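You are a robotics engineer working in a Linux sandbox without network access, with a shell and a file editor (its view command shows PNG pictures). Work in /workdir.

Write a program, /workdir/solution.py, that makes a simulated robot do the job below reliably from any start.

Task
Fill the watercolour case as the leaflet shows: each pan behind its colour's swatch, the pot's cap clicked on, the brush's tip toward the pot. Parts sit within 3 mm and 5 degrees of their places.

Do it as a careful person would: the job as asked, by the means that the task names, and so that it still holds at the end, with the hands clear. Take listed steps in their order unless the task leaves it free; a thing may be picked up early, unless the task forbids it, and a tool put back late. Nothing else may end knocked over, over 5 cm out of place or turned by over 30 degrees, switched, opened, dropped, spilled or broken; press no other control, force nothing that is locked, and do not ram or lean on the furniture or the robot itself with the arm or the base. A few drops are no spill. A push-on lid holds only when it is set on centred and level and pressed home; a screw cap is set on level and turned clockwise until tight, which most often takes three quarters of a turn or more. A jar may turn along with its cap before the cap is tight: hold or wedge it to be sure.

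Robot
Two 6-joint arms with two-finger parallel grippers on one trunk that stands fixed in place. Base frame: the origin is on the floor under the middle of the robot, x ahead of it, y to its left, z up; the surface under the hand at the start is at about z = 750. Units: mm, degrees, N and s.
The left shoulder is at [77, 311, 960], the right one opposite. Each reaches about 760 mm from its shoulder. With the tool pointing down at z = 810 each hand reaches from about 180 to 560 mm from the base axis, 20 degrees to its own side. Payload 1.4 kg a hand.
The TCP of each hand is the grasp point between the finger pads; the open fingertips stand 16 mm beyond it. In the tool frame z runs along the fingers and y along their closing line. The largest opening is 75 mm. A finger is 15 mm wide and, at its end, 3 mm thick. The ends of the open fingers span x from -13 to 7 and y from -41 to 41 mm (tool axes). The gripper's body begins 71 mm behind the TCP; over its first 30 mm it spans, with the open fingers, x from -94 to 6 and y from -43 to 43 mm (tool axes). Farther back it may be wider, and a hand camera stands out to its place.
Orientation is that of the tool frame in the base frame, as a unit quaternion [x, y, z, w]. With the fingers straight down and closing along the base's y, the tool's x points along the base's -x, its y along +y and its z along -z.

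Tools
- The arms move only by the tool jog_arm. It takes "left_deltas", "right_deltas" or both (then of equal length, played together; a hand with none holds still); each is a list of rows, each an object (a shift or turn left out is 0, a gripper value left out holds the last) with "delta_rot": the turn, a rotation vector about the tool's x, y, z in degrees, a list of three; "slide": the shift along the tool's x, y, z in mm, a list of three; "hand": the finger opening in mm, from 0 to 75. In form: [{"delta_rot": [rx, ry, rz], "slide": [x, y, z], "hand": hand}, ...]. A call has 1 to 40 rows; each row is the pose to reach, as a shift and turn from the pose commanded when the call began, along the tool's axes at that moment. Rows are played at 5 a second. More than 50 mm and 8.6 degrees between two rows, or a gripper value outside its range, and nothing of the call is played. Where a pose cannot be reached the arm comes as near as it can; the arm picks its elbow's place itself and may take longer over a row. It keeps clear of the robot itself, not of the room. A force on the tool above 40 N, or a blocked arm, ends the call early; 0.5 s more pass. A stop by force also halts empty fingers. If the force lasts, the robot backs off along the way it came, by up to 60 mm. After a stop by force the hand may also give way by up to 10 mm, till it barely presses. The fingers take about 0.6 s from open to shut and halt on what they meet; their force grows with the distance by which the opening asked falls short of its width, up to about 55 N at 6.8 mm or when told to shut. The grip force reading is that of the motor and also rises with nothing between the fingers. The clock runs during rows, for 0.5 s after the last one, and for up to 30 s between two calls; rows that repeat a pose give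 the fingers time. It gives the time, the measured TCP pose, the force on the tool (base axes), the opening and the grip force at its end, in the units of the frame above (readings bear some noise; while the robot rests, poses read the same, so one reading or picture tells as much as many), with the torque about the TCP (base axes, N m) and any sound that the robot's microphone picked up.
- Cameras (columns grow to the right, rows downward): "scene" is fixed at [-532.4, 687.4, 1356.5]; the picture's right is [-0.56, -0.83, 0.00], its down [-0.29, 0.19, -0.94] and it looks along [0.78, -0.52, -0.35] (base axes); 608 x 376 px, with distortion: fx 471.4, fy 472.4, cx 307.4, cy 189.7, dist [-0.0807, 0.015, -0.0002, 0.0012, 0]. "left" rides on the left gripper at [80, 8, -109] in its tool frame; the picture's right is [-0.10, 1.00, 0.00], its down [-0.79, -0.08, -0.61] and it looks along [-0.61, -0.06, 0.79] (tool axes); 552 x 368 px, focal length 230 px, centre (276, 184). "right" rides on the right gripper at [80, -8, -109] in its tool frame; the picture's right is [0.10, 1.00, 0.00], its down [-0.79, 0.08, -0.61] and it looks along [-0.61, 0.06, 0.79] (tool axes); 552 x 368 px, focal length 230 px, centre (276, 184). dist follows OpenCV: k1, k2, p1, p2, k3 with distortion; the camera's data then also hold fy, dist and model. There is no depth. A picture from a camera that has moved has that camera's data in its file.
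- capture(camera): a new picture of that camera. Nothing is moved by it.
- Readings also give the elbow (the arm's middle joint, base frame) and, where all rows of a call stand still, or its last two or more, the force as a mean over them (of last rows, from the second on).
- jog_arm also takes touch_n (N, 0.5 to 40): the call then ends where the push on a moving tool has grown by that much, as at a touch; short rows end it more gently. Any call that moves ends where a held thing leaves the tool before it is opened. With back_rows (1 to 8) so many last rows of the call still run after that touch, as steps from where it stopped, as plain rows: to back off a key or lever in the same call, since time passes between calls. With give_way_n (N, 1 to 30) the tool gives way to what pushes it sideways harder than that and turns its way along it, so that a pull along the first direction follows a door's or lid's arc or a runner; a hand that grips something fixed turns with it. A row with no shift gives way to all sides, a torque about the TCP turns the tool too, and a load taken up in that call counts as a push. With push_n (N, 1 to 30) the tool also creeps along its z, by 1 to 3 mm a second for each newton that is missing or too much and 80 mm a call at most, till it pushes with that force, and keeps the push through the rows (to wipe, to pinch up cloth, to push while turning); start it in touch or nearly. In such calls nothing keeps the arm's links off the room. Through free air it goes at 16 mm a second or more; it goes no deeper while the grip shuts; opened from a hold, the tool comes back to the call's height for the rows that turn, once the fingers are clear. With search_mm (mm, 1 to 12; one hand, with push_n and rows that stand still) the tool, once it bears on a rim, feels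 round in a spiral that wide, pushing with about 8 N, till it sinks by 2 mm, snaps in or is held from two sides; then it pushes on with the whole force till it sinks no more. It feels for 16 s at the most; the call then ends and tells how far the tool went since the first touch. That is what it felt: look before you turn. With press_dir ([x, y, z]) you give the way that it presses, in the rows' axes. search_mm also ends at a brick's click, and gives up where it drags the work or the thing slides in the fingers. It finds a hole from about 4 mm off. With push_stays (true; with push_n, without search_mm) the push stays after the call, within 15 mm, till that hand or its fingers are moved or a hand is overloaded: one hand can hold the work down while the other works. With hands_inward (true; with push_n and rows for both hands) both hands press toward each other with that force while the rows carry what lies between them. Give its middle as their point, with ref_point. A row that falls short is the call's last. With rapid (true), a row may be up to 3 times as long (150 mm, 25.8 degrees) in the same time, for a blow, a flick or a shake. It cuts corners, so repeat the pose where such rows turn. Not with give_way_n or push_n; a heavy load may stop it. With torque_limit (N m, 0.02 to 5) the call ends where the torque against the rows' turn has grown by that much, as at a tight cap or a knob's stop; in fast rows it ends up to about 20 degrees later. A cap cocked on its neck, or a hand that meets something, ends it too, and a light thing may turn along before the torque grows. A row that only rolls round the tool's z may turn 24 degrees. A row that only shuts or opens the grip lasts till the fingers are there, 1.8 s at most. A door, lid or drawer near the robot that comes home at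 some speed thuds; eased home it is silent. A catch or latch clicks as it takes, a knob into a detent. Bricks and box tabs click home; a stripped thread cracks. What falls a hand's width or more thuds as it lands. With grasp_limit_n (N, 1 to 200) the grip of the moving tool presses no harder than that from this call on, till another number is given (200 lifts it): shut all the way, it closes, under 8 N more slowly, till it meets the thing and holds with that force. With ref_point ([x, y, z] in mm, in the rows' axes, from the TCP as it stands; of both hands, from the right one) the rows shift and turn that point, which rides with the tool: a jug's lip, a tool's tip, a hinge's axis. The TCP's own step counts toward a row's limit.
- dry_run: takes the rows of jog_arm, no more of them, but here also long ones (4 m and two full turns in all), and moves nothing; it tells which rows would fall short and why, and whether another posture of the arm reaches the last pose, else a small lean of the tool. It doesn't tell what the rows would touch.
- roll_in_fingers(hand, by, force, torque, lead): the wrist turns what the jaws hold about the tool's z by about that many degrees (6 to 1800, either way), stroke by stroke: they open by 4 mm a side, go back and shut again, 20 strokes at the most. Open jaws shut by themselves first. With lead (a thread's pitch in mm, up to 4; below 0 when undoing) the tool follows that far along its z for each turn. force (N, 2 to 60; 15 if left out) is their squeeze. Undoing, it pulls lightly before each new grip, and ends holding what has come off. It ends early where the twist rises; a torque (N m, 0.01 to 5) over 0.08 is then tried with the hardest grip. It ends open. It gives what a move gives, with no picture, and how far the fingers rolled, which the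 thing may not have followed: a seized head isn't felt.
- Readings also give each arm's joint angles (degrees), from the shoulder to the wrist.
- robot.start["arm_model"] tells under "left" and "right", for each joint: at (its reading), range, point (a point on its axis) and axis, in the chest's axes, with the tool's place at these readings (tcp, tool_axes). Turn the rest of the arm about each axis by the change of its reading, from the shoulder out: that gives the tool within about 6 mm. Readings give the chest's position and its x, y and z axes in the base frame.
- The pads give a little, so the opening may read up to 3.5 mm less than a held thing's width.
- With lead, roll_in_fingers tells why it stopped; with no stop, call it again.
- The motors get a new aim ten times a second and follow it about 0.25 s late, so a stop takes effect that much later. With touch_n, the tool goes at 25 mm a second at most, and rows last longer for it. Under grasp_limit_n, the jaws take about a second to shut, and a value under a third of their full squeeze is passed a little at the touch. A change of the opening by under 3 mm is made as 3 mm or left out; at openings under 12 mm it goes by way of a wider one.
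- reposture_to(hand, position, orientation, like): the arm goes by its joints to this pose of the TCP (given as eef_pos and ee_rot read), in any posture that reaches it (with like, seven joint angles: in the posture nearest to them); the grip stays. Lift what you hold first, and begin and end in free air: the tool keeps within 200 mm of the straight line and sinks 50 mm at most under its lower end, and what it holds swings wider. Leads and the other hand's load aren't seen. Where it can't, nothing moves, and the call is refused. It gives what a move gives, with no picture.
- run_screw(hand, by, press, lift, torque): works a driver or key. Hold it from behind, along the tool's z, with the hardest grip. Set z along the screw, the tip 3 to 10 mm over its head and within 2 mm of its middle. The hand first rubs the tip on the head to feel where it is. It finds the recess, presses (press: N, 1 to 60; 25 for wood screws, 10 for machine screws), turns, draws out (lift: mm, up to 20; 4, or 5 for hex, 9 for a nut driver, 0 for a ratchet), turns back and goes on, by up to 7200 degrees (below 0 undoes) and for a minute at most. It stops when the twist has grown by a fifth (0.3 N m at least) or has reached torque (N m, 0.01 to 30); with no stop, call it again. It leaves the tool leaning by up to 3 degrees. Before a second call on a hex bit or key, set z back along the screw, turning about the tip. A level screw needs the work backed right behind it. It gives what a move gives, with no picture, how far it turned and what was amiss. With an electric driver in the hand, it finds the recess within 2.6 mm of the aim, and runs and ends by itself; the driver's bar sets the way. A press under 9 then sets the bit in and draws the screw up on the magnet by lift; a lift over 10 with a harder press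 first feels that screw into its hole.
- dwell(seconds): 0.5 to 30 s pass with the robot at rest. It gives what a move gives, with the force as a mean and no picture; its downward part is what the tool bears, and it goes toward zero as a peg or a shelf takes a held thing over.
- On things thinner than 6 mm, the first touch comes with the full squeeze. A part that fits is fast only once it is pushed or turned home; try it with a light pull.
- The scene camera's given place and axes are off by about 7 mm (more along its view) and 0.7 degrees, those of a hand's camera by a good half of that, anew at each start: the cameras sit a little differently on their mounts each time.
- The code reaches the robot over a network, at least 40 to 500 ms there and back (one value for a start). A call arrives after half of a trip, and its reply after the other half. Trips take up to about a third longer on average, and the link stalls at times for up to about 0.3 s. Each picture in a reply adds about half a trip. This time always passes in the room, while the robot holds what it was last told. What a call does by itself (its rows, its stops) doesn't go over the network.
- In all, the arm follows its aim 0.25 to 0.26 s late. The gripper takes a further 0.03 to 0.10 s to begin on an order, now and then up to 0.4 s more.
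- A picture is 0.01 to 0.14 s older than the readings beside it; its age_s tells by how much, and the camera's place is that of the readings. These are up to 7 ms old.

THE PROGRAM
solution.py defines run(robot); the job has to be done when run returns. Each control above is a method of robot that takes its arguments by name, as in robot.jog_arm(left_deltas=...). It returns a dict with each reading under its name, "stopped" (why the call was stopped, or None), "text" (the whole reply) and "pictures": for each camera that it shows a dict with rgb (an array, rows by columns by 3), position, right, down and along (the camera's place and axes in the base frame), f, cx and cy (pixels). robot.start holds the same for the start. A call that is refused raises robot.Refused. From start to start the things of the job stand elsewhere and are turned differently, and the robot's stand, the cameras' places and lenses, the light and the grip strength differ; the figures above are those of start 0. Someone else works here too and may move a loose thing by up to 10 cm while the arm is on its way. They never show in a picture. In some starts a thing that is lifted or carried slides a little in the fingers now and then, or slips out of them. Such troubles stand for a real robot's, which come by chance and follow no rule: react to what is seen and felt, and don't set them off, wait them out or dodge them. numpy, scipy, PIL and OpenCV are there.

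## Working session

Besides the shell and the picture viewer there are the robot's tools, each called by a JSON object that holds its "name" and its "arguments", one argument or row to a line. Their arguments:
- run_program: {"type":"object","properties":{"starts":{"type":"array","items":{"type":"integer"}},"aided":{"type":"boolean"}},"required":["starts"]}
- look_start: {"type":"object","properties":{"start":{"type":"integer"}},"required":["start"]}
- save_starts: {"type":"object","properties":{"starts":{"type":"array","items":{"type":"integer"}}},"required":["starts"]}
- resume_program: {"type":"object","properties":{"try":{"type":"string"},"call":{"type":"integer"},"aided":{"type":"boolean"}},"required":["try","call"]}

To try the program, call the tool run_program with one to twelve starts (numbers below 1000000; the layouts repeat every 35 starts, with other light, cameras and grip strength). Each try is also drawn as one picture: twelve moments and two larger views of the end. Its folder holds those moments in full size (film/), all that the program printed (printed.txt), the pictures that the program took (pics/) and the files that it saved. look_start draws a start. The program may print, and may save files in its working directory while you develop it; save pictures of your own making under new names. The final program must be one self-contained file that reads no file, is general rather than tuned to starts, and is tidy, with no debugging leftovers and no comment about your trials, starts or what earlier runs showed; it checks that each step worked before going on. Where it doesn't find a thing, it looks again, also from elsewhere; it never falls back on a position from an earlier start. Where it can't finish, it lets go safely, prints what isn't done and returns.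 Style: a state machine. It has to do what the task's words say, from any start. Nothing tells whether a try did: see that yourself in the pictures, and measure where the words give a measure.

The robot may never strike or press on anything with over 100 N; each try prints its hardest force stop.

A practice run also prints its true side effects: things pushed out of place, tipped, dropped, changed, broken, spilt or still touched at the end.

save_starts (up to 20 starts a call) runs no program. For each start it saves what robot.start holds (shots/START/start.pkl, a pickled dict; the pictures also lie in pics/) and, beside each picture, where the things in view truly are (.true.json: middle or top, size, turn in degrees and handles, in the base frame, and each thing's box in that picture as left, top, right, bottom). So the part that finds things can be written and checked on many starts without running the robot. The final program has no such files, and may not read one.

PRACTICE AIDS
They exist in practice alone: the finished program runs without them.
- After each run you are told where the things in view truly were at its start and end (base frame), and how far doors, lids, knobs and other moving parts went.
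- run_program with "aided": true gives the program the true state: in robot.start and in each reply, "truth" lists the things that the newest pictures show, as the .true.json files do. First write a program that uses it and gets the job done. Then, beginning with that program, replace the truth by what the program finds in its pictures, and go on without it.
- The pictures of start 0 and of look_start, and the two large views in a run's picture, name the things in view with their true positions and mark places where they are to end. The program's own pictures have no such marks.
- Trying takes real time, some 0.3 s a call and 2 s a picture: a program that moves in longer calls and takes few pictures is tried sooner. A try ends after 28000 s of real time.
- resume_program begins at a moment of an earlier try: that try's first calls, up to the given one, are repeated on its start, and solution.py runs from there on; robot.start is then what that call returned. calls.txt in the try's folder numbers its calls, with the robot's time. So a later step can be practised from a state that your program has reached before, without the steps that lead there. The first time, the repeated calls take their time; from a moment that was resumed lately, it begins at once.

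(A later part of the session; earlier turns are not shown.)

```bash
cd /workdir && cat src/z_dev.py && cat s.sh && ls runs | tail -20
```

```text
# ======================= development only =======================
import pickle, sys, time, traceback
np.set_printoptions(precision=2, suppress=True, linewidth=220)
_print = print; LOGF = []
def print(*a, **k):
    import io; b = io.StringIO(); _print(*a, file=b); LOGF.append(b.getvalue())
    if OPT.get('replay'): _print(*a)
class Rec:
    def __init__(s, r): s.r, s.start, s.log, s.n, s.clock = r, r.start, [], 0, 0; s.Refused = r.Refused
    def jog_arm(s, **k):
        o = s.r.jog_arm(**k); s.n += 1; s.clock = o.get('clock')
        s.log.append(('jog', k, {a: b for a, b in o.items() if a != 'pictures'}))
        ex = [l for l in o['text'].split('\n') if l and not l.startswith(('stops so far', 'left_', 'right_', 'clock', 'chest', 'left joints', 'right joints'))]
        if ex or o['stopped']: print(' ! #%d t=%s' % (s.n, o['clock']), ex)
        return o
    def capture(s, **k):
        o = s.r.capture(**k); s.n += 1; p = dict(o['pictures'][k['camera']]); p['rgb'] = cv2.imencode('.png', p['rgb'])[1]
        s.log.append(('cap', k, dict(pic=p, truth=o.get('truth')))); s.truth = o.get('truth')
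        return o
R_ = None; FITS = []; OPT = {}
def C_(j, T): return untwist(inverse(j.world.case) @ T) if j.world.case is not None else untwist(T)
def wrap(cls, name, after):
    f = getattr(cls, name)
    def g(self, *a, **k):
        o = f(self, *a, **k); after(self, o, *a, **k); return o
    setattr(cls, name, g)
_fit = fit
def fit(views, edges_from, guess, *a, **k):
    o = _fit(views, edges_from, guess, *a, **k); FITS.append((R_.n, edges_from, o)); return o
_step = Job.step
def step(self, state):
    t = time.process_time()
    if state.name not in ('CHOOSE', 'PLAN'): print('==', state.name, self.place and self.place.name, '#%d' % R_.n, 't', R_.clock)
    o = _step(self, state)
    if state.name == 'SURVEY':
        for a in self.arms: print(a.name, 'err', a.error, 'n', len(a.sightings), 'mount', untwist(inverse(camera_mount(a.side)) @ a.mount))
        for p in PLACES:
            th = self.world.thing_for(p); print('  ', p.name, th and '%s n%d c%.2f' % (C_(self, th.pose)[[0, 1, 2, 5]].round(1), th.sightings, th.is_like(PAN) and colour_costs(th.colours)[PLACES.index(p)]))
        print('   things', len(self.world.things))
        if OPT.get('survey'): return State.DONE
    if state.name == 'PLAN' and self.way:
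        w = self.way; print('== PLAN', self.place.name, w.arm.name, 'cost %.1f' % w.cost, 'pitch %.0f' % (180 - tilt(w.grip.pose)), 'open', w.opening, '' if w.spare is None else 'SPARE t%.0f>%.0f w%d' % (tilt(self.thing.pose), tilt(w.spare), w.grip.width), *([w.grip.pose[0, 3].round(), untwist(w.pick_stance)[3], untwist(w.put_stance)[3]] if self.place is BRUSH_PLACE else []), 'cpu %.1f' % (time.process_time() - t))
    return o
Job.step = step
_anchor = World.anchor
def anchor(self, arm, view):
    t = view.tool; n = len(FITS); c = self.case; o = _anchor(self, arm, view); f = max((f[2] for f in FITS[n:]), key=lambda f: f.quality, default=None)
    view.n = R_.n; view.note = '#%d %s' % (R_.n, ('A%.1f q%.2f s%.2f' % (distance(t, view.tool), f.quality, f.support) if o else 'none' + (' q%.2f s%.2f' % (f.quality, f.support) if f else '')))
    if c is not None and c is not self.case: print(' ! case shifted', gap(c, self.case))
    if OPT.get('state') in ('survey', 'search', 'recover', 'review'): print('  ', view.note)
    OPT['view'] = view; return o
World.anchor = anchor
_s2 = Job.step
def step2(self, state): OPT['state'] = state.name.lower(); return _s2(self, state)
Job.step = step2
wrap(Arm, 'measure_mount', lambda s, o: print('   mount q%.2f' % FITS[-1][2].quality))
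_settle = World.settle
def settle(self, *a, **k):
    n = len(FITS); o = _settle(self, *a, **k); OPT['free'] = FITS[n][2]; return o
World.settle = settle
def V_(a, n=1): return '[' + ' '.join('%.*f' % (n, x + 0) for x in np.round(a, n)) + ']'
def E_(s, T, name):
    """estimate minus truth, case frame"""
    tr = R_.truth or []; key = {'brush': 'mop brush'}.get(name, name.replace(' pan', ' paint pan'))
    c = [x for x in tr if 'case' in x['name']]; t = [x for x in tr if x['name'] == key]
    if c: OPT['tc'] = c[0]
    if not t or 'tc' not in OPT: return ''
    c, t = OPT['tc'], t[0]; C = pose((*c['centre'][:2], 768.6), rotation(Z * (c['yaw'] + 90)))
    return 'err' + V_(apply(inverse(s.world.case) @ T, Z * (0 if name == 'brush' else t['size'][2] / 2)) - apply(inverse(C), t['centre'])) + (' TILT%d' % t['tilt'] if t['tilt'] > 1 else '')
def F_(T):
    f = next((f[2] for f in FITS[::-1][:20] if distance(f[2].pose, T) < 1e-6), FITS[-1][2]); return 'q%.2f/%.2f' % (f.quality, f.score)
wrap(Job, 'relocate', lambda s, o, v: print('  ', v.note, 'reloc' if o else 'RELOC FAILED', V_(C_(s, s.thing.pose)[[0, 1, 2, 5]]), 't%.0f' % tilt(s.thing.pose), F_(s.thing.pose), 'fz%.1f' % C_(s, OPT['free'].pose)[2], *(['miss', V_(untwist(inverse(s.arm.tool) @ s.grasp_pose())[:3])] if OPT['state'] == 'pick' else []), E_(s, s.thing.pose, s.place.name)))
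wrap(Job, 'measure_hold', lambda s, o, v: print('  ', v.note, 'SLIP' if np.allclose(s.slipped_hold, s.world.hold) else 'hold', V_(untwist(inverse(s.way.grip.pose @ s.world.hold))[[0, 2, 4]]), F_(v.tool @ s.world.hold), *(['at', V_(gap(s.destination() @ s.way.put_stance, v.tool @ s.world.hold))] if OPT['state'] == 'put' else ['w', s.arm.opening]), E_(s, v.tool @ s.world.hold, s.place.name)))
def sits_(s, o, th, p, vs):
    if not (o and OPT['state'] == 'review'): print('  ', vs[-1].note, 'sits' if o else 'SITS NOT', p.name, V_(untwist(inverse(s.world.case @ p.seat) @ alike(th.shape, th.pose, s.world.case @ p.seat))), F_(th.pose), 'seated %.2f' % max(f[2].score for f in FITS[-12:-10]), 'askew %.2f' % max(f[2].score for f in FITS[-10:]), E_(s, th.pose, p.name))
wrap(Job, 'sits', sits_)
wrap(Arm, 'push_down', lambda s, o, f: print('   push', f, V_(s.tool[:3, 3]), 'lean %.0f' % (180 - tilt(s.tool)), R_.log[-1][2][s.name + '_force']))
def run(robot):
    global R_
    R_ = Rec(robot); job = None
    try:
        job = OPT['job'] = Job(R_)
        for p in PLACES:
            if OPT.get('only') and not any(k in p.name for k in OPT['only']): job.tries[p.name] = 99
        job.run()
    except Exception: print(traceback.format_exc()); _print(traceback.format_exc()[-600:])
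    finally:
        print('calls', R_.n, 'pics', sum(l[0] == 'cap' for l in R_.log), 'cpu %.0f' % time.process_time(), 'troubles', job.troubles)
        if not OPT.get('replay'):
            pickle.dump((robot.start, R_.log), open('rec.pkl', 'wb')); pickle.dump(VIEWS, open('views.pkl', 'wb')); open('log.txt', 'w').write(''.join(LOGF)); _print(LOGF[-2][:150] + LOGF[-1], end='')
VIEWS = []
_look = Job.look
def look(self):
    v = _look(self); w = self.world
    VIEWS.append(dict(n=R_.n, tool=v.tool, mount=v.mount, opening=v.opening, state=OPT['state'], place=self.place and self.place.name, hold=w.hold if w.held else None, case=w.case, anchored=v.anchored,
                      thing=self.thing and self.thing.pose, things=[(next((k for k in PANS if PANS[k] is t.shape), type(t.shape).__name__), t.pose, t.place and t.place.name) for t in w.things], stands=[T for T, _ in w.stands]))
    return v
Job.look = look
def search_(s, o):
    key = {'brush': 'mop brush'}.get(s.place.name, s.place.name.replace(' pan', ' paint pan')); t = s.world.thing_for(s.place)
    tr = next((x for l in R_.log[::-1][:30] if l[0] == 'cap' for x in l[2]['truth'] or [] if x['name'] == key), None)
    print(' ! searched', s.place.name, t and V_(C_(s, t.pose), 0), 'true', tr and (tr['centre'], tr['yaw'], tr['tilt']), t and E_(s, t.pose, s.place.name))
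wrap(Job, 'search', search_)
# test scene: some pans are first set down gently on their side, end or top
_plans = Job.plans
def plans(self, least_room):
    todo = OPT.get('lay', {}).get(self.place.name.split()[0])
    if todo:
        roll, th = np.array(todo[0], float), self.thing
        grips = [g for g in PAN.turning_grips() if any(self.stance(a, th.pose, g, g.width + 3, least_room) for a in self.arms)]
        for spare in self.world.spare_poses(th, self.place):
            for sign in (1, -1):
                T = turn(Z * (90 * (roll[1] == 0) + OPT.get('yaw', 20))) @ turn(sign * roll)
                w = self.best_plan(grips, th.pose, raised(spare @ T, -underside(PAN, T)), least_room)
                if w: todo.pop(0); print(' ! LAYING', self.place.name, roll); OPT['forget'] = not todo; yield w; return
        todo.clear(); print(' ! cannot lay')
    yield from _plans(self, least_room)
Job.plans = plans
def forget_(s, o):
    if OPT.pop('forget', 0) and s.thing in s.world.things: s.lose(s.thing.pose); s.tries[s.place.name] = 1
wrap(Job, 'set_aside', forget_)
#!/bin/sh
# s.sh RUN : anomalies only
for d in runs/$1*; do echo "#### $d"; grep -n "^ ! \|^[a-z_]*: \|SITS NOT\|FAILED\|SEARCH\|^no way\|Traceback\|Error" $d/log.txt | grep -v "heard: snap'\]" | cut -c1-190 | sed 's/; the commanded pose is now the measured one//'; done
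014_start18
014_start25
014_start31
015_start103
015_start71
015_start73
015_start75
015_start76
015_start77
015_start78
015_start79
016_start80
016_start81
017_start82
017_start83
018_start84
018_start85
019_start85
019_start86
020_start85
```

```bash
cd /workdir && cat src/a_geometry.py src/b_vision.py
```

```text
"""Fills the watercolour case: twelve pans, the water pot, its cap and the brush.

The hand cameras do all the measuring. Each arm is calibrated against the case
as it works, and every part is steered into its place by sight.

Units are mm and degrees; poses are 4 x 4 matrices. The case's frame lies in the
middle of its floor, x away from the robot, y to the left.
"""
import enum
import itertools
from collections import Counter, namedtuple

import cv2
import numpy as np
from scipy.ndimage import gaussian_filter1d
from scipy.optimize import least_squares, linear_sum_assignment
from scipy.spatial import ConvexHull
from scipy.spatial.transform import Rotation

RAD = np.pi / 180
X, Y, Z = np.eye(3)


# ---------------------------------------------------------------- geometry

def unit(v):
    v = np.asarray(v, float)
    return v / (np.linalg.norm(v, axis=-1, keepdims=True) + 1e-12)


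def rotation(vector):
    return cv2.Rodrigues(np.asarray(vector, float) * RAD)[0]


def pose(position=(0, 0, 0), axes=np.eye(3)):
    T = np.eye(4)
    T[:3, :3], T[:3, 3] = axes, position
    return T


def turn(vector):
    return pose(axes=rotation(vector))


def inverse(T):
    return np.linalg.inv(T)


def apply(T, points):
    return np.asarray(points, float) @ T[:3, :3].T + T[:3, 3]


def twist(x):
    """The pose of a shift x[:3] and a rotation vector x[3:]."""
    return pose(x[:3], rotation(x[3:]))


def untwist(T):
    return np.r_[T[:3, 3], Rotation.from_matrix(T[:3, :3]).as_rotvec() / RAD]


def gap(A, B):
    """The shift and turn from A to B, along the world's axes."""
    return untwist(pose(B[:3, 3] - A[:3, 3], B[:3, :3] @ A[:3, :3].T))


def nudged(T, x):
    """The pose whose `gap` from T is x."""
    return pose(T[:3, 3] + x[:3], rotation(x[3:]) @ T[:3, :3])


def distance(A, B):
    return np.linalg.norm(A[:3, 3] - B[:3, 3])


def raised(T, height):
    return pose(Z * height) @ T


def heading(T):
    return np.arctan2(T[1, 0], T[0, 0]) / RAD


def tilt(T):
    return np.arccos(np.clip(T[2, 2], -1, 1)) / RAD


def levelled(T, height=None):
    x, y, z = T[:3, 3]
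    return pose((x, y, z if height is None else height), rotation(Z * heading(T)))


def leaning(pitch):
    """Tool axes with the camera toward -x and the fingers pitched toward +x."""
    return turn(Y * (180 - pitch))


class Solid:
    """A convex body, which hides things and is kept clear of."""

    def __init__(self, corners, spacing=6):
        self.corners = np.asarray(corners, float)
        hull = ConvexHull(self.corners)
        planes = np.unique(hull.equations.round(5), axis=0)
        self.normals, self.offsets = planes[:, :3], planes[:, 3]
        links = {pair for face in hull.simplices for pair in itertools.combinations(sorted(face), 2)}
        ends = [self.corners[list(pair)] for pair in links]
        self.skin = np.vstack([np.linspace(a, b, 2 + int(np.linalg.norm(b - a) / spacing)) for a, b in ends])

    def clearance(self, points):
        return (points @ self.normals.T + self.offsets).max(axis=1)

    def hides(self, eye, points, margin):
        rays = points - eye
        rate = rays @ self.normals.T + 1e-9
        crossing = (margin - self.normals @ eye - self.offsets) / rate
        enter = np.where(rate < 0, crossing, 0).max(axis=1)
        leave = np.where(rate > 0, crossing, 1).min(axis=1)
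        return (enter < leave) & (enter < 1 - (2 + 2 * margin) / np.linalg.norm(rays, axis=1))


def box(xs, ys, zs, spacing=6):
    return Solid(list(itertools.product(xs, ys, zs)), spacing)


def drum(radius, height, x=0, y=0):
    angles = np.arange(0, 360, 30) * RAD
    return Solid([(x + radius * np.cos(a), y + radius * np.sin(a), z) for a in angles for z in (0, height)], 15)


# ---------------------------------------------------------------- edges in pictures

BRIGHTER, DARKER, ANY = (1, 1, 1), (-1, -1, -1), (0, 0, 0)
Fit = namedtuple("Fit", "pose quality support score")


def edge(points, along, outward, change, weight=1.0, sure=True, rim=0.0, play=0.15):
    """Rows of edge samples. `change` is how the colour goes on crossing outward, `rim` the width of a
    thin bright band that begins there, `play` how far the true edge may be from the model's.
    `sure` samples always show, so they tell how good a fit is."""
    rows = np.empty((len(points), 16))
    rows[:, 0:3], rows[:, 3:6], rows[:, 6:9] = points, along, outward
    rows[:, 9:12], rows[:, 12:16] = unit(change), (weight, sure, rim, play)
    return rows


def line(a, b, count, outward, *look, **options):
    a, b = np.asarray(a, float), np.asarray(b, float)
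    shares = (np.arange(count)[:, None] + 0.5) / count
    return edge(a + shares * (b - a), unit(b - a), outward, *look, **options)


def rectangle(centre, half_x, half_y, spacing, *look, **options):
    sides = []
    for out, along, depth, half in ((X, Y, half_x, half_y - 1.5), (Y, X, half_y, half_x - 1.5)):
        for sign in (1, -1):
            middle = np.asarray(centre) + sign * depth * out
            count = max(2, round(2 * half / spacing))
            sides.append(line(middle - half * along, middle + half * along, count, sign * out, *look, **options))
    return np.vstack(sides)


def circle(centre, radius, *look, facing=None, outward=None, count=40, **options):
    """A level circle, or the half of it that faces a direction."""
    angles = np.arange(count) * 2 * np.pi / count
    radial = np.c_[np.cos(angles), np.sin(angles), np.zeros(count)]
    if facing is not None:
        radial = radial[radial @ unit(facing * (X + Y)) > 0.15]
    return edge(np.asarray(centre) + radius * radial, np.cross(Z, radial),
                radial if outward is None else outward, *look, **options)


def flanks(eye, lower, upper, count, *look, **options):
    """The two outlines of a round body along z, between two (radius, z) rings."""
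    (r0, z0), (r1, z1) = lower, upper
    away = max(np.hypot(*eye[:2]), r0 + r1)
    swing = np.arccos(np.clip((r0 + (r1 - r0) * (eye[2] - z0) / (z1 - z0)) / away, -0.9, 0.9))
    angles = np.arctan2(eye[1], eye[0]) + np.array([swing, -swing])
    radial = np.c_[np.cos(angles), np.sin(angles), np.zeros(2)]
    return np.vstack([line(r0 * d + z0 * Z, r1 * d + z1 * Z, count, d, *look, **options) for d in radial])


def moved(T, edges):
    R = T[:3, :3].T
    return np.c_[apply(T, edges[:, :3]), edges[:, 3:6] @ R, edges[:, 6:9] @ R, edges[:, 9:]]


class View:
    """A hand camera's picture, with the poses of the camera and the tool."""

    def __init__(self, picture, cast, tool, mount, opening):
        self.image = cv2.GaussianBlur((picture["rgb"] / cast).astype(np.float32), (0, 0), 0.6)
        self.focal = picture["f"]
        self.centre = np.array([picture["cx"], picture["cy"]]) - 0.5
        self.tool, self.mount, self.opening = tool, mount, opening
        self.anchored = False

    @property
    def camera(self):
        return self.tool @ self.mount

    def hand(self):
        return [(self.tool @ T, solid) for T, solid in hand_solids(self.opening)]

    def pixels(self, local):
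        return self.focal * local[..., :2] / np.maximum(local[..., 2:], 5) + self.centre

    def project(self, points):
        return self.pixels(apply(inverse(self.camera), points))

    def rays(self, pixels):
        return unit(np.c_[(pixels - self.centre) / self.focal, np.ones(len(pixels))]) @ self.camera[:3, :3].T

    def on_plane(self, pixels, height):
        rays, eye = self.rays(pixels), self.camera[:3, 3]
        return eye + rays * (height - eye[2]) / np.minimum(rays[:, 2:], -0.05)

    def shows(self, points, screens, margin=0.8):
        """Which points lie in the picture and behind none of the screens."""
        seen = (np.abs(self.project(points) - self.centre) < self.centre - 4).all(axis=1)
        for T, solid in screens:
            back = inverse(T)
            seen[seen] = ~solid.hides(apply(back, self.camera[:3, 3]), apply(back, points[seen]), margin)
        return seen

    def sample(self, pixels):
        return cv2.remap(self.image, pixels.astype(np.float32), None, cv2.INTER_LINEAR,
                         borderMode=cv2.BORDER_REPLICATE)

    def profiles(self, edges, steps):
        """For each edge sample: its pixel, its normal in the picture, the pixels to a mm along that,
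        and how much the colour changes in the expected way at each step along it."""
        spots = self.project(edges[:, :3])
        along = unit(self.project(edges[:, :3] + 0.1 * edges[:, 3:6]) - spots)
        normals = along[:, ::-1] * (-1, 1)
        scale = 10 * ((self.project(edges[:, :3] + 0.1 * edges[:, 6:9]) - spots) * normals).sum(axis=1)
        normals *= np.where(scale < 0, -1, 1)[:, None]
        track = spots[:, None] + steps[:, None] * normals[:, None]
        rise = sum(self.sample(track + k * along[:, None] + normals[:, None] / 2)
                   - self.sample(track + k * along[:, None] - normals[:, None] / 2) for k in (-1, 0, 1)) / 3
        change = edges[:, 9:12]
        return spots, normals, np.abs(scale), np.where(
            change.any(axis=1)[:, None], np.einsum("nsc,nc->ns", rise, change), np.linalg.norm(rise, axis=2))

    def vote(self, edges, reach):
        """Like `match`, but with one shift in the picture for all samples."""
        spots, normals, _, rise = self.profiles(edges, np.arange(-reach, reach + 1.0))
        gain = np.sqrt(np.clip(gaussian_filter1d(rise, 1), 0, 60)) * edges[:, 12:13]
        shifts = np.array([shift for shift in itertools.product(range(-reach, reach + 1), repeat=2)
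                           if np.hypot(*shift) <= reach])
        scores = np.take_along_axis(gain, np.round(normals @ shifts.T).astype(int) + reach, axis=1).sum(axis=0)
        best = (scores * (1 - 0.1 * np.hypot(*shifts.T) / reach)).argmax()
        return normals, spots + shifts[best], np.full(len(edges), 20)

    def match(self, edges, reach):
        """For each edge sample: its normal in the picture, the best edge along it, and its strength."""
        steps = np.arange(-reach - 0.5, reach + 5.5, 0.5)
        spots, normals, scale, rise = self.profiles(edges, steps)
        before, here, after, steps = rise[:, :-2], rise[:, 1:-1], rise[:, 2:], steps[1:-1]
        peaks = (here >= before) & (here > after) & (here > 6) & (steps <= reach)
        scores = peaks * np.sqrt(np.abs(here)) * np.exp(-0.5 * (steps / reach) ** 2)
        best = np.arange(len(edges)), scores.argmax(axis=1)
        a, b, c = before[best], here[best], after[best]
        offsets = steps[best[1]] + np.clip(0.25 * (a - c) / np.minimum(a - 2 * b + c, -1e-6), -1, 1)
        strength = b * peaks[best]

        # Blur pushes a thin rim's two edges apart, the weaker one the farther.
        widths, beyond = edges[:, 14:15] * scale[:, None], steps - offsets[:, None]
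        fall = np.maximum(-here, 0) * ((widths > 0) & (beyond > 0) & (beyond < widths + 3.5))
        excess = (fall ** 3 * (beyond - widths)).sum(axis=1) / ((fall ** 3).sum(axis=1) + 1e-6)
        excess = np.minimum(excess, np.maximum(3 - widths[:, 0], 0.3))
        offsets += excess * fall.max(axis=1) / (fall.max(axis=1) + strength + 1e-6)
        return normals, spots + offsets[:, None] * normals, strength


def fit(views, edges_from, guess, slack, search=0, reaches=(4, 3, 2, 2), pivot=None, screens=View.hand):
    """The pose near `guess` at which a model's edges lie on those in the pictures.

    `slack` holds the standard deviations about the guess, along and about the axes of `pivot` (the
    guess's own, if none is given). The model is first sought as a whole, within `search` pixels."""
    pivot = guess if pivot is None else pivot
    stiffness = np.diag(1 / np.square(np.asarray(slack, float)))
    T, models = guess, []
    for view in views:
        edges = edges_from(view, apply(inverse(T), view.camera[:3, 3]))
        seen = view.shows(apply(T, edges[:, :3]), screens(view))
        if seen.sum() > 5:
            models.append((view, edges[seen], edges[:, 13].sum()))
    if not models:
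        return Fit(guess, 0.0, 0.0, 0.0)
    for find, reach in [(View.vote, search)] * (search > 0) + [(View.match, reach) for reach in reaches]:
        matches = [find(view, moved(T, edges), reach) for view, edges, _ in models]
        scale = np.clip(reach / 4, 0.4, 2)
        for _ in range(3):
            offset = untwist(inverse(pivot) @ T @ inverse(guess) @ pivot)
            normal, pull, agreeing, score = stiffness.copy(), stiffness @ offset, 0, 0
            for (view, edges, _), (normals, targets, strength) in zip(models, matches):
                points, to_camera = apply(inverse(pivot) @ T, edges[:, :3]), inverse(view.camera) @ pivot
                local = apply(to_camera, points)
                errors = ((view.pixels(local) - targets) * normals).sum(axis=1)
                depth = np.maximum(local[:, 2:], 5)
                slope = np.c_[normals, -(normals * local[:, :2]).sum(axis=1) / depth[:, 0]] * view.focal / depth
                slope = slope @ to_camera[:3, :3]
                slope = np.c_[slope, np.cross(points, slope) * RAD]
                play = edges[:, 15] * view.focal / depth[:, 0]
                weights = edges[:, 12] ** 2 * np.minimum(strength / 20, 1) / (scale ** 2 + play ** 2 + errors ** 2) / 4
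                normal += slope.T @ (slope * weights[:, None])
                pull += slope.T @ (errors * weights)
                agreeing += edges[(strength > 0) & (np.abs(errors) < np.hypot(0.7, play)), 13].sum()
                score += edges[:, 12] @ (np.minimum(strength / 20, 1) / (1 + errors ** 2 / (0.5 + play ** 2)))
            T = pivot @ twist(-np.linalg.solve(normal, pull)) @ inverse(pivot) @ T
    in_sight = sum(edges[:, 13].sum() for _, edges, _ in models)
    return Fit(twist(untwist(T)), agreeing / max(in_sight, 1), agreeing / max(count for _, _, count in models),
               score / sum(edges[:, 12].sum() for _, edges, _ in models))


def best_fit(results):
    return max(results, key=lambda result: result.score)
```

```bash
cd /workdir && cat src/c_models.py
```

```text
# ---------------------------------------------------------------- the hand

FINGERTIP = np.array([1.3, 0, 15.5])      # middle of the fingers' ends, in the tool's frame
FINGER_BACK = ((2.75, 15.5), (5.16, 1.5), (7.86, -12.5), (12.2, -22.5), (20.5, -42.5))   # (thickness, z)
FINGER_FLARE = ((-3.4, 15.7), (-23.4, -3.1), (-43.4, -27.0), (-58.4, -43.6))             # (x, z)
FINGER_FRONT = 6.1


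def finger_face(z):
    return 0.05 * (15.5 - z) - 0.29


def finger_solids(side):
    sections = [[(FINGER_FRONT, finger_face(z), z), (FINGER_FRONT, back, z),
                 (flare, finger_face(z), z), (flare, finger_face(z) + 3, z)]
                for z, back, flare in ((15.5, 2.75, -3.4), (-12.5, 7.9, -31.3), (-44, 21, -58.4), (-56, 21, -58.4))]
    return [Solid(np.array(a + b) * (1, side, 1), spacing)
            for a, b, spacing in zip(sections, sections[1:], (4, 8, 12))]


FINGERS = {side: finger_solids(side) for side in (1, -1)}
PALM = box((-94, 6), (-44, 44), (-101, -56), 12)
CAMERA_BODY = box((55, 105), (-30, 30), (-135, -95), 12)


def hand_solids(opening):
    fingers = [(pose(Y * side * opening / 2), solid) for side in (1, -1) for solid in FINGERS[side]]
    return fingers + [(np.eye(4), PALM)]


def hand_points(opening):
    return np.vstack([apply(T, solid.skin) for T, solid in hand_solids(opening)] + [CAMERA_BODY.skin])


def finger_edges(view, eye):
    edges, opening = [], view.opening
    for side in (1, -1):
        back = [(FINGER_FRONT, side * (opening / 2 + t), z) for t, z in FINGER_BACK]
        flare = [(x, side * (opening / 2 + finger_face(z)), z) for x, z in FINGER_FLARE]
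        edges += [line(a, b, 6, side * Y, BRIGHTER) for a, b in zip(back, back[1:])]
        edges += [line(a, b, 6, -side * Y, BRIGHTER) for a, b in zip(flare, flare[1:])]
        end = np.array(back[0]) - side * Y * 1.4
        edges.append(line(end - 0.4 * Y, end + 0.4 * Y, 3, Z, BRIGHTER))
    return np.vstack(edges)


def camera_mount(side):
    along = unit((-0.6095, -0.0598 * side, 0.7905))
    down = unit(np.cross(along, (-0.0977 * side, 0.9952, 0)))
    return pose((80, 8 * side, -108.8), np.transpose([np.cross(down, along), down, along]))


# ---------------------------------------------------------------- the case

MAT, TABLE = -8.6, -18.6                  # heights in the case's frame
PAINTS = {                                # in the leaflet's order: back row, then front row, from the left
    "yellow": (238, 226, 70), "beige": (214, 188, 138), "orange": (240, 142, 62), "red": (220, 55, 52),
    "pink": (238, 130, 190), "purple": (122, 58, 165), "blue": (75, 100, 205), "teal": (70, 188, 188),
    "green": (98, 166, 72), "brown": (128, 84, 66), "grey": (135, 146, 160), "black": (55, 55, 58)}
SWATCHES = {name: np.array([-7.7 if i < 6 else -77.6, 113.08 - 32.06 * (i % 6), 0]) for i, name in enumerate(PAINTS)}
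SWATCH_HUES = {"yellow": (56, 9, 0.35), "red": (0, 10, 0.5), "pink": (328, 16, 0.2), "purple": (278, 20, 0.3),
               "blue": (228, 16, 0.3), "teal": (178, 22, 0.25), "green": (103, 25, 0.25)}   # hue, spread, saturation
POCKET_FROM_SWATCH = X * 31.65
RING = np.array([25.7, -101.2, 0])
BRUSH_SEAT = np.array([70, -8.5, 17.4])
MAT_FRONT = -125
GROUND = [box((MAT_FRONT, 300), (-500, 500), (TABLE, MAT), 1000),
          box((-600, 600), (-900, 900), (TABLE - 50, TABLE), 1000)]
WHITE, WOOD = np.array([225, 225, 220]), np.array([185, 135, 85])
CASE_X, CASE_Y, FRAME_WIDTH, FRAME_TOP = 91.95, 140.1, 5.7, 5.55
SWATCH_EDGES = np.vstack([rectangle(SWATCHES[name], 5.22, 12.9, 3.5, WHITE - paint) for name, paint in PAINTS.items()])
CASE_FLOOR = box((-CASE_X, CASE_X), (-CASE_Y, CASE_Y), (MAT, 0), 100)
CASE_FRAME = (
    [box((s * CASE_X, s * (CASE_X - FRAME_WIDTH)), (-CASE_Y, CASE_Y), (0, FRAME_TOP), 100) for s in (1, -1)]
    + [box((-CASE_X, CASE_X), (s * CASE_Y, s * (CASE_Y - FRAME_WIDTH)), (0, FRAME_TOP), 100) for s in (1, -1)])
CASE_FITTINGS = (
    [box((x - 24, x + 24), (-65, 131), (0, 5), 100) for x in (24, -46)]
    + [drum(24.1, 10, *RING[:2]), drum(27, 8, -44, -102)]
    + [box((58, 82), (y - 3, y + 3), (0, 22)) for y in (49, -41)]
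    + [box((62, 78), (y - 2, y + 2), (0, 21)) for y in (89, -106)])


def case_edges(eye):
    edges = [SWATCH_EDGES, circle(RING + 10 * Z, 24.1, DARKER, weight=0.6, sure=False)]
    for out, depth, half in ((X, CASE_X, CASE_Y), (-X, CASE_X, CASE_Y), (Y, CASE_Y, CASE_X), (-Y, CASE_Y, CASE_X)):
        inner, along = depth - FRAME_WIDTH, np.cross(Z, out) * (half - 8)
        shade = (-1, -0.8, -0.5)
        strips = [(depth, FRAME_TOP, -Z, shade) if eye @ out > depth else (depth, FRAME_TOP, out, (-1, 0, 1))]
        if eye @ out < inner:
            strips += [(inner, 0, -out, BRIGHTER), (inner, FRAME_TOP, -Z, shade)]
        else:
            strips += [(inner, FRAME_TOP, -out, WHITE - WOOD)]
        for reach, height, outward, change in strips:
            middle = reach * out + height * Z
            edges.append(line(middle - along, middle + along, 30, outward, change, 0.4))
    return np.vstack(edges)


def colour_cast(view, case):
    """The tint that the case's white floor has in a picture."""
    grid = apply(case, list(itertools.product(np.linspace(-80, 80, 17), np.linspace(-130, 130, 27), [0])))
    colours = view.sample(view.project(grid[view.shows(grid, view.hand())])[None])[0] + 1
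    return np.median(colours / colours.mean(axis=1, keepdims=True), axis=0)


def swatch_spots(view):
    """Names and pixels of the patches that have a swatch's hue."""
    hue, saturation, value = cv2.split(cv2.cvtColor(view.image / 255, cv2.COLOR_RGB2HSV))
    spots = []
    for name, (middle, spread, least) in SWATCH_HUES.items():
        mask = (np.abs((hue - middle + 180) % 360 - 180) < spread) & (saturation > least) & (value > 0.2)
        _, _, stats, centres = cv2.connectedComponentsWithStats(mask.astype(np.uint8))
        steep = view.rays(centres[1:])[:, 2] < -0.35 if len(centres) > 1 else []
        patches = sorted((k + 1 for k in np.flatnonzero(steep)), key=lambda k: -stats[k, 4])
        spots += [(name, centres[k]) for k in patches[:5] if stats[k, 4] >= 10]
    return spots


def guess_case(view):
    """A rough pose of the case from the pattern of its swatches, or None."""
    spots = swatch_spots(view)
    if len(spots) < 4:
        return None
    names, pixels = np.array([s[0] for s in spots]), np.array([s[1] for s in spots])
    model = np.array([SWATCHES[name] for name in names])
    rays = view.rays(pixels)
    seen, printed = (rays[:, :2] / -rays[:, 2:]) @ (1, 1j), model[:, :2] @ (1, 1j)
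    best, most = None, 2.8
    for a, b in itertools.combinations(range(len(spots)), 2):
        scale = (printed[a] - printed[b]) / (seen[a] - seen[b] + 1e-9)
        if 40 < abs(scale) < 450:
            misses = np.abs(printed[a] + scale * (seen - seen[a]) - printed)
            score = sum(max(0, 1 - misses[names == name].min() / 25) for name in set(names))
            if score > most:
                best, most = (scale, printed[a] - scale * seen[a], misses), score
    if best is None:
        return None
    scale, foot, misses = best
    used = [k for k in range(len(spots)) if misses[k] < 25 and misses[k] == misses[names == names[k]].min()]
    eye = pose(view.camera[:3, 3])
    first = turn(-Z * np.angle(scale) / RAD) @ pose((-foot.real, -foot.imag, -abs(scale)))

    def errors(x):
        return np.r_[(view.project(apply(eye @ twist(x) @ first, model[used])) - pixels[used]).ravel(), x[3:5] / 3]

    return eye @ twist(least_squares(errors, np.zeros(6), loss="cauchy", f_scale=2, max_nfev=40).x) @ first


# ---------------------------------------------------------------- the parts

Grip = namedtuple("Grip", "pose width cost")
PITCHES = (6, 12, 18, 24, 29, 34)


def grip_at(point, width, pitch, yaw=0, cost=0):
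    """A way to hold a part: the tool's pose in its frame, with the fingers' ends at `point`."""
    return Grip(pose(point) @ turn(Z * yaw) @ leaning(pitch) @ pose(-FINGERTIP), width, cost + pitch / 10)


def flat_regions(view):
    smooth = cv2.GaussianBlur(view.image, (0, 0), 0.7)
    slope = np.sqrt((cv2.Sobel(smooth, -1, 1, 0) ** 2 + cv2.Sobel(smooth, -1, 0, 1) ** 2).sum(axis=2)) / 8
    return [slope < limit for limit in (3, 6, 12)]


class Pan:
    """Origin in the middle of its bottom, x along its length."""
    width, height, face = 27, 18, 18
    lengths, widths = (29, 46), (17, 32)
    rim, lies_at, squeeze, least_quality = 5, (0,), 20, 0.88
    symmetries, spin = [np.eye(4), turn(Z * 180)], np.zeros(3)
    solid = box((-20, 20), (-13.5, 13.5), (0, 18))
    middle, half, overturned = Z * 9, np.array([20, 13.6, 9]), pose(Z * 18) @ turn(X * 180)
    paint, rim_level = np.array([18.85, 12.35, 0]), 17.4
    regions = staticmethod(flat_regions)

    def __init__(self, colour):
        self.off_paint = WHITE - colour

    def top_edges(self, eye, spacing=1.5, play=0.15):
        """The paint stands a little proud of the white rim, and hides its far side from a low eye."""
        edges = []
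        for out in (X, Y, -X, -Y):
            depth, along = self.paint @ abs(out), np.cross(Z, out) * (self.paint - 1.5)
            behind = (depth - eye @ out) / max(eye[2] - self.face, 1)
            rim = 1.15 - max(behind, 0) * (self.face - self.rim_level)
            middle = depth * out + Z * (self.face if behind > 0 else self.rim_level)
            edges.append(line(middle - along, middle + along, round(2 * np.linalg.norm(along) / spacing), out,
                              self.off_paint if rim > 0.6 else ANY, rim=max(rim, 0), play=play))
        return np.vstack(edges)

    def edges(self, view, eye):
        edges, facing = [self.top_edges(eye)], lambda out: eye @ out > self.half @ abs(out)
        for out in filter(facing, (X, Y, -X, -Y)):
            middle, across = self.half * out, np.cross(Z, out)
            along = across * (self.half - 2)
            edges.append(line(middle - along, middle + along, 12, -Z, ANY, 0.7, sure=False))
            for side in (across, -across):
                if not facing(side):
                    corner = middle + self.half * side
                    edges.append(line(corner + 2 * Z, corner + 16 * Z, 12, side, ANY, sure=False))
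        return np.vstack(edges)

    def tumbled_edges(self, view, eye):
        paint_shows = eye[2] > self.face + 0.5 * np.hypot(*eye[:2])
        return self.edges(view, eye) if paint_shows else self.box_edges(view, eye)

    def box_edges(self, view, eye):
        edges = []
        for near, far in itertools.permutations((X, Y, Z, -X, -Y, -Z), 2):
            over_near, over_far = ((eye - self.middle) @ out - self.half @ abs(out) for out in (near, far))
            if near @ far == 0 and over_near > max(over_far, 0):
                middle, along = self.middle + self.half * (near + far), np.cross(near, far) * (self.half - 2)
                edges.append(line(middle - along, middle + along, 12, far, ANY, play=0.5))
        return np.vstack(edges)

    def faces(self):
        """The corners of each kind of face, clockwise as seen from outside."""
        corners = np.array([(1, 1, 1), (1, -1, 1), (-1, -1, 1), (-1, 1, 1)])
        faces = [np.roll(corners, shift, axis=1) * self.half + self.middle for shift in range(3)]
        faces = [corners * self.paint + Z * self.face] + faces[1:] + [apply(self.overturned, face) for face in faces]
        return [np.roll(face, first, axis=0) for face in faces for first in (0, 1)]

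    def seeds(self, outline):
        return [outline]

    def grips(self):
        return ([grip_at(Z * 11.8, self.width, pitch) for pitch in PITCHES]
                + [grip_at(Z * 8, 40, pitch, 90, cost=2) for pitch in PITCHES + (40,)])

    def turning_grips(self):
        """Grips from all sides, to roll a pan about its length or its width."""
        return [Grip(pose(self.middle) @ turn(Z * yaw) @ leaning(pitch) @ pose(2 * Z - FINGERTIP), width, 0)
                for yaw, width in ((90, 40), (0, self.width)) for pitch in range(0, 360, 8)]

    def turning_poses(self):
        """Ways to set a pan down, the best first: it then tips onto its bottom, its side, its end or its paint."""
        rolls = [X * 30, Y * 35, X * 0, X * 42, Y * 50, X * 105, X * 114, X * 90, Y * 90, X * 180]
        return [turn(Z * 90 * (roll[1] == 0)) @ turn(sign * roll) for roll in rolls for sign in (1, -1)]

    def at_rest(self, T):
        """The pose into which a pan tips that is set down on an edge."""
        down = -T[2, :3]
        axis = np.abs(down / self.half).argmax()
        pivot = apply(T, self.middle + self.half * np.sign(down.round(1)))
        tipping = Rotation.align_vectors([-Z], [T[:3, axis] * np.sign(down[axis])])[0]
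        return pose(pivot, tipping.as_matrix()) @ pose(-pivot) @ T


class Pot:
    """Origin in the middle of its bottom."""
    width, height, face = 40, 43, 43
    lengths, widths = (25, 42), (22, 38)
    rim, lies_at, squeeze, least_quality = 10, (0,), 25, 0.88
    symmetries, spin = [turn(Z * yaw) for yaw in range(0, 360, 15)], Z
    solid = drum(20, 43)

    def regions(self, view):
        grey = view.image.mean(axis=2)
        closed = cv2.morphologyEx(grey, cv2.MORPH_CLOSE, np.ones((51, 51), np.uint8))
        return [grey < share * closed for share in (0.45, 0.65)]

    def edges(self, view, eye):
        return np.vstack([circle(Z * 43, 15.6, BRIGHTER, count=72, rim=1.8),
                          circle(Z * 0, 20, BRIGHTER, facing=eye, weight=0.4, sure=False),
                          flanks(eye, (20, 3), (20, 32), 10, ANY, weight=0.7, sure=False)])

    def seeds(self, outline):
        return [outline]

    def grips(self):
        return [grip_at(Z * 24, self.width, pitch) for pitch in PITCHES + (40,)]


class Cap:
    """Origin in the middle of its open underside."""
    width, height, face = 43, 14, 9
    lengths, widths = (40, 85), (36, 52)
    rim, lies_at, squeeze, least_quality = 7, (0,), 30, 0.88
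    symmetries, spin = Pot.symmetries, Z
    solid = drum(21.5, 14)
    off_blue = (1, 0.3, -0.9)

    def regions(self, view):
        red, _, blue = cv2.split(view.image)
        return [blue > share * red + 8 for share in (1.15, 1.5)]

    def edges(self, view, eye):
        top, below_chamfer = (circle(Z * z, radius, self.off_blue, count=72) for radius, z in ((19.8, 14), (21.2, 12.5)))
        outward = (eye - below_chamfer[:, :3]) * below_chamfer[:, 6:9]
        side_shows, chamfer_shows = outward.sum(axis=1) > 0, outward.sum(axis=1) + eye[2] - 12.5 > 0
        foot = circle(Z * 0, 21.2, self.off_blue, facing=eye, count=72)
        faint = circle(Z * 0, 21.2, ANY, facing=eye, count=72, weight=0.5, sure=False)
        before_pot = foot[:, 6:9] @ unit(eye * (X + Y)) > 0.6
        return np.vstack([top[~chamfer_shows], below_chamfer[chamfer_shows & ~side_shows],
                          foot[~before_pot], faint[before_pot],
                          flanks(eye, (21.2, 1), (21.2, 12), 5, self.off_blue)])

    def seeds(self, outline):
        return [outline]

    def grips(self):
        return [grip_at(Z * (2.5 + 4.8 * np.sin(pitch * RAD)), self.width, pitch) for pitch in PITCHES + (40,)]


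class Brush:
    """Origin in the middle of its axis, x toward its tip."""
    width, height, face = 10, 5, 0
    lengths, widths = (110, 160), (7, 28)
    rim, lies_at, squeeze, least_quality = 10, (5.6, 18), 40, 0.7
    stands = [box((x - 3, x + 3), (-12, 12), (-18, 4.5)) for x in (-57.5, 32.5)]
    symmetries, spin = [turn(X * roll) for roll in range(-56, 57, 8)], X
    solid = box((-93.5, 93.5), (-5, 5), (-5, 5))
    off_red = (-0.6, 1, -0.3)
    lying = turn(Y * 90)

    def regions(self, view):
        red, green, blue = cv2.split(view.image)
        return [(0.6 * red + 0.3 * blue - green > least) & (red > blue) for least in (0, 15)]

    def edges(self, view, eye):
        eye = apply(inverse(self.lying), eye)
        return moved(self.lying, np.vstack([
            flanks(eye, (3.05, -93), (4.87, -68), 6, self.off_red, play=0.4),
            flanks(eye, (4.87, -68), (4.87, 39), 22, self.off_red, 0.7, play=0.4),
            flanks(eye, (6.1, 69), (5.3, 77), 2, BRIGHTER, play=0.3),
            flanks(eye, (5.3, 77), (3.7, 85), 3, BRIGHTER, play=0.3),
            flanks(eye, (3.7, 85), (0.5, 93), 2, BRIGHTER, play=0.3),
            circle(Z * -93.5, 3, self.off_red, facing=eye * np.sign(eye[2] + 93.5), outward=-Z, count=16),
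            circle(Z * 41, 5, self.off_red, facing=eye, outward=Z, count=20),
            circle(Z * 63, 5, DARKER, facing=eye, outward=Z, count=20)]))

    def seeds(self, outline):
        return [outline @ turn(Z * yaw) @ pose(X * 26) for yaw in (0, 180)]

    def grips(self):
        return [grip_at((x, 0, -4), self.width, pitch, yaw, cost=abs(x) / 60 + yaw / 360 - pitch / 20)
                for x in (-70, -33, -10, 12) for pitch in (4, 14, 24, 30) for yaw in (0, 180)]


PANS = {name: Pan(colour) for name, colour in PAINTS.items()}
PAN, POT, CAP, BRUSH = Pan(np.zeros(3)), Pot(), Cap(), Brush()


def alike(shape, T, other):
    """Of the poses in which a part looks as it does at T, the one that is turned least from another."""
    T = max((T @ S for S in shape.symmetries), key=lambda T: np.trace(T[:3, :3].T @ other[:3, :3]))
    return T @ turn(untwist(inverse(T) @ other)[3:] * shape.spin)


def locate(views, shape, guess, slack, search=0, **options):
    result = best_fit(fit(views, shape.edges, guess, slack, reach, **options) for reach in {0, search})
    return result._replace(pose=alike(shape, result.pose, guess))


def departure(shape, T, other):
    """How the corners of a part at T are shifted from those of the part at another pose."""
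    return apply(alike(shape, T, other), shape.solid.corners) - apply(other, shape.solid.corners)


def likelier(shape, level, askew, margin):
    """Of a level fit and a free one, the free one only if it is clearly better and stands clearly higher."""
    rise = departure(shape, askew.pose, level.pose)[:, 2].max()
    return askew if rise > 3.5 and askew.score > level.score + margin else level


def underside(shape, T):
    return apply(T, shape.solid.corners)[:, 2].min()


def patches(view, shape):
    """The outlines, in pixels, of the patches in a picture that might be a face of the shape."""
    halo = np.array([(1, 0), (-1, 0), (0, 1), (0, -1)]) * (1.5 if isinstance(shape, Pan) else 0.3)
    for mask in shape.regions(view):
        contours, family = cv2.findContours(mask.astype(np.uint8), cv2.RETR_CCOMP, cv2.CHAIN_APPROX_NONE)
        for k, contour in enumerate(contours):
            if family[0, k, 3] < 0 and 30 < len(contour) < 900:
                hull = cv2.convexHull((cv2.convexHull(contour) + halo).reshape(-1, 2).astype(np.float32))[:, 0]
                if (cv2.contourArea(contour) > 0.6 * cv2.contourArea(cv2.convexHull(contour))
                        and view.rays(hull)[:, 2].max() < -0.25):
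                    yield hull


def outlines(view, shape, height):
    """Poses of the patches in a picture that are about as large as the shape's face at that height."""
    found = []
    for pixels in patches(view, shape):
        (x, y), (a, b), angle = cv2.minAreaRect(view.on_plane(pixels, height)[:, :2].astype(np.float32))
        T = pose((x, y, height - shape.face), rotation(Z * (angle if a > b else angle + 90)))
        if (shape.lengths[0] < max(a, b) < shape.lengths[1] and shape.widths[0] < min(a, b) < shape.widths[1]
                and all(distance(T, other) > 2.5 for other in found)):
            found.append(T)
    return found


def corner_rays(view):
    """The rays to the corners of each four-cornered patch in a picture, clockwise."""
    rays = []
    for hull in patches(view, PAN):
        quad = cv2.approxPolyN(hull, 4).reshape(-1, 2).astype(np.float32)
        area = cv2.contourArea(quad, oriented=True)
        if len(quad) == 4 and cv2.contourArea(hull) > 0.85 * abs(area):
            rays.append(view.rays(quad if area > 0 else quad[::-1]))
    return np.reshape(rays, (-1, 4, 3))


def tumbled_poses(first, second):
    """Poses of a pan at which one of its faces would lie on a patch that two pictures show."""
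    def sides(corners):
        return np.linalg.norm(corners - np.roll(corners, 1, axis=-2), axis=-1)

    ours, theirs = corner_rays(first)[:, None], corner_rays(second)
    theirs = np.concatenate([np.roll(theirs, k, axis=1) for k in range(4)])
    eye, base, across = first.camera[:3, 3], gap(first.camera, second.camera)[:3], np.cross(ours, theirs)
    ranges = (np.cross(base, theirs) * across).sum(axis=-1) / (np.square(across).sum(axis=-1) + 1e-9)
    quads = (eye + ours * ranges[..., None])[(np.abs(unit(across) @ base) < 4).all(axis=-1)]
    for face in PAN.faces():
        for quad in quads[(np.abs(sides(quads) - sides(face)) < 6).all(axis=-1)]:
            axes, miss = Rotation.align_vectors(quad - quad.mean(axis=0), face - face.mean(axis=0))
            if miss < 8:
                yield pose(quad.mean(axis=0), axes.as_matrix()) @ pose(-face.mean(axis=0))
```

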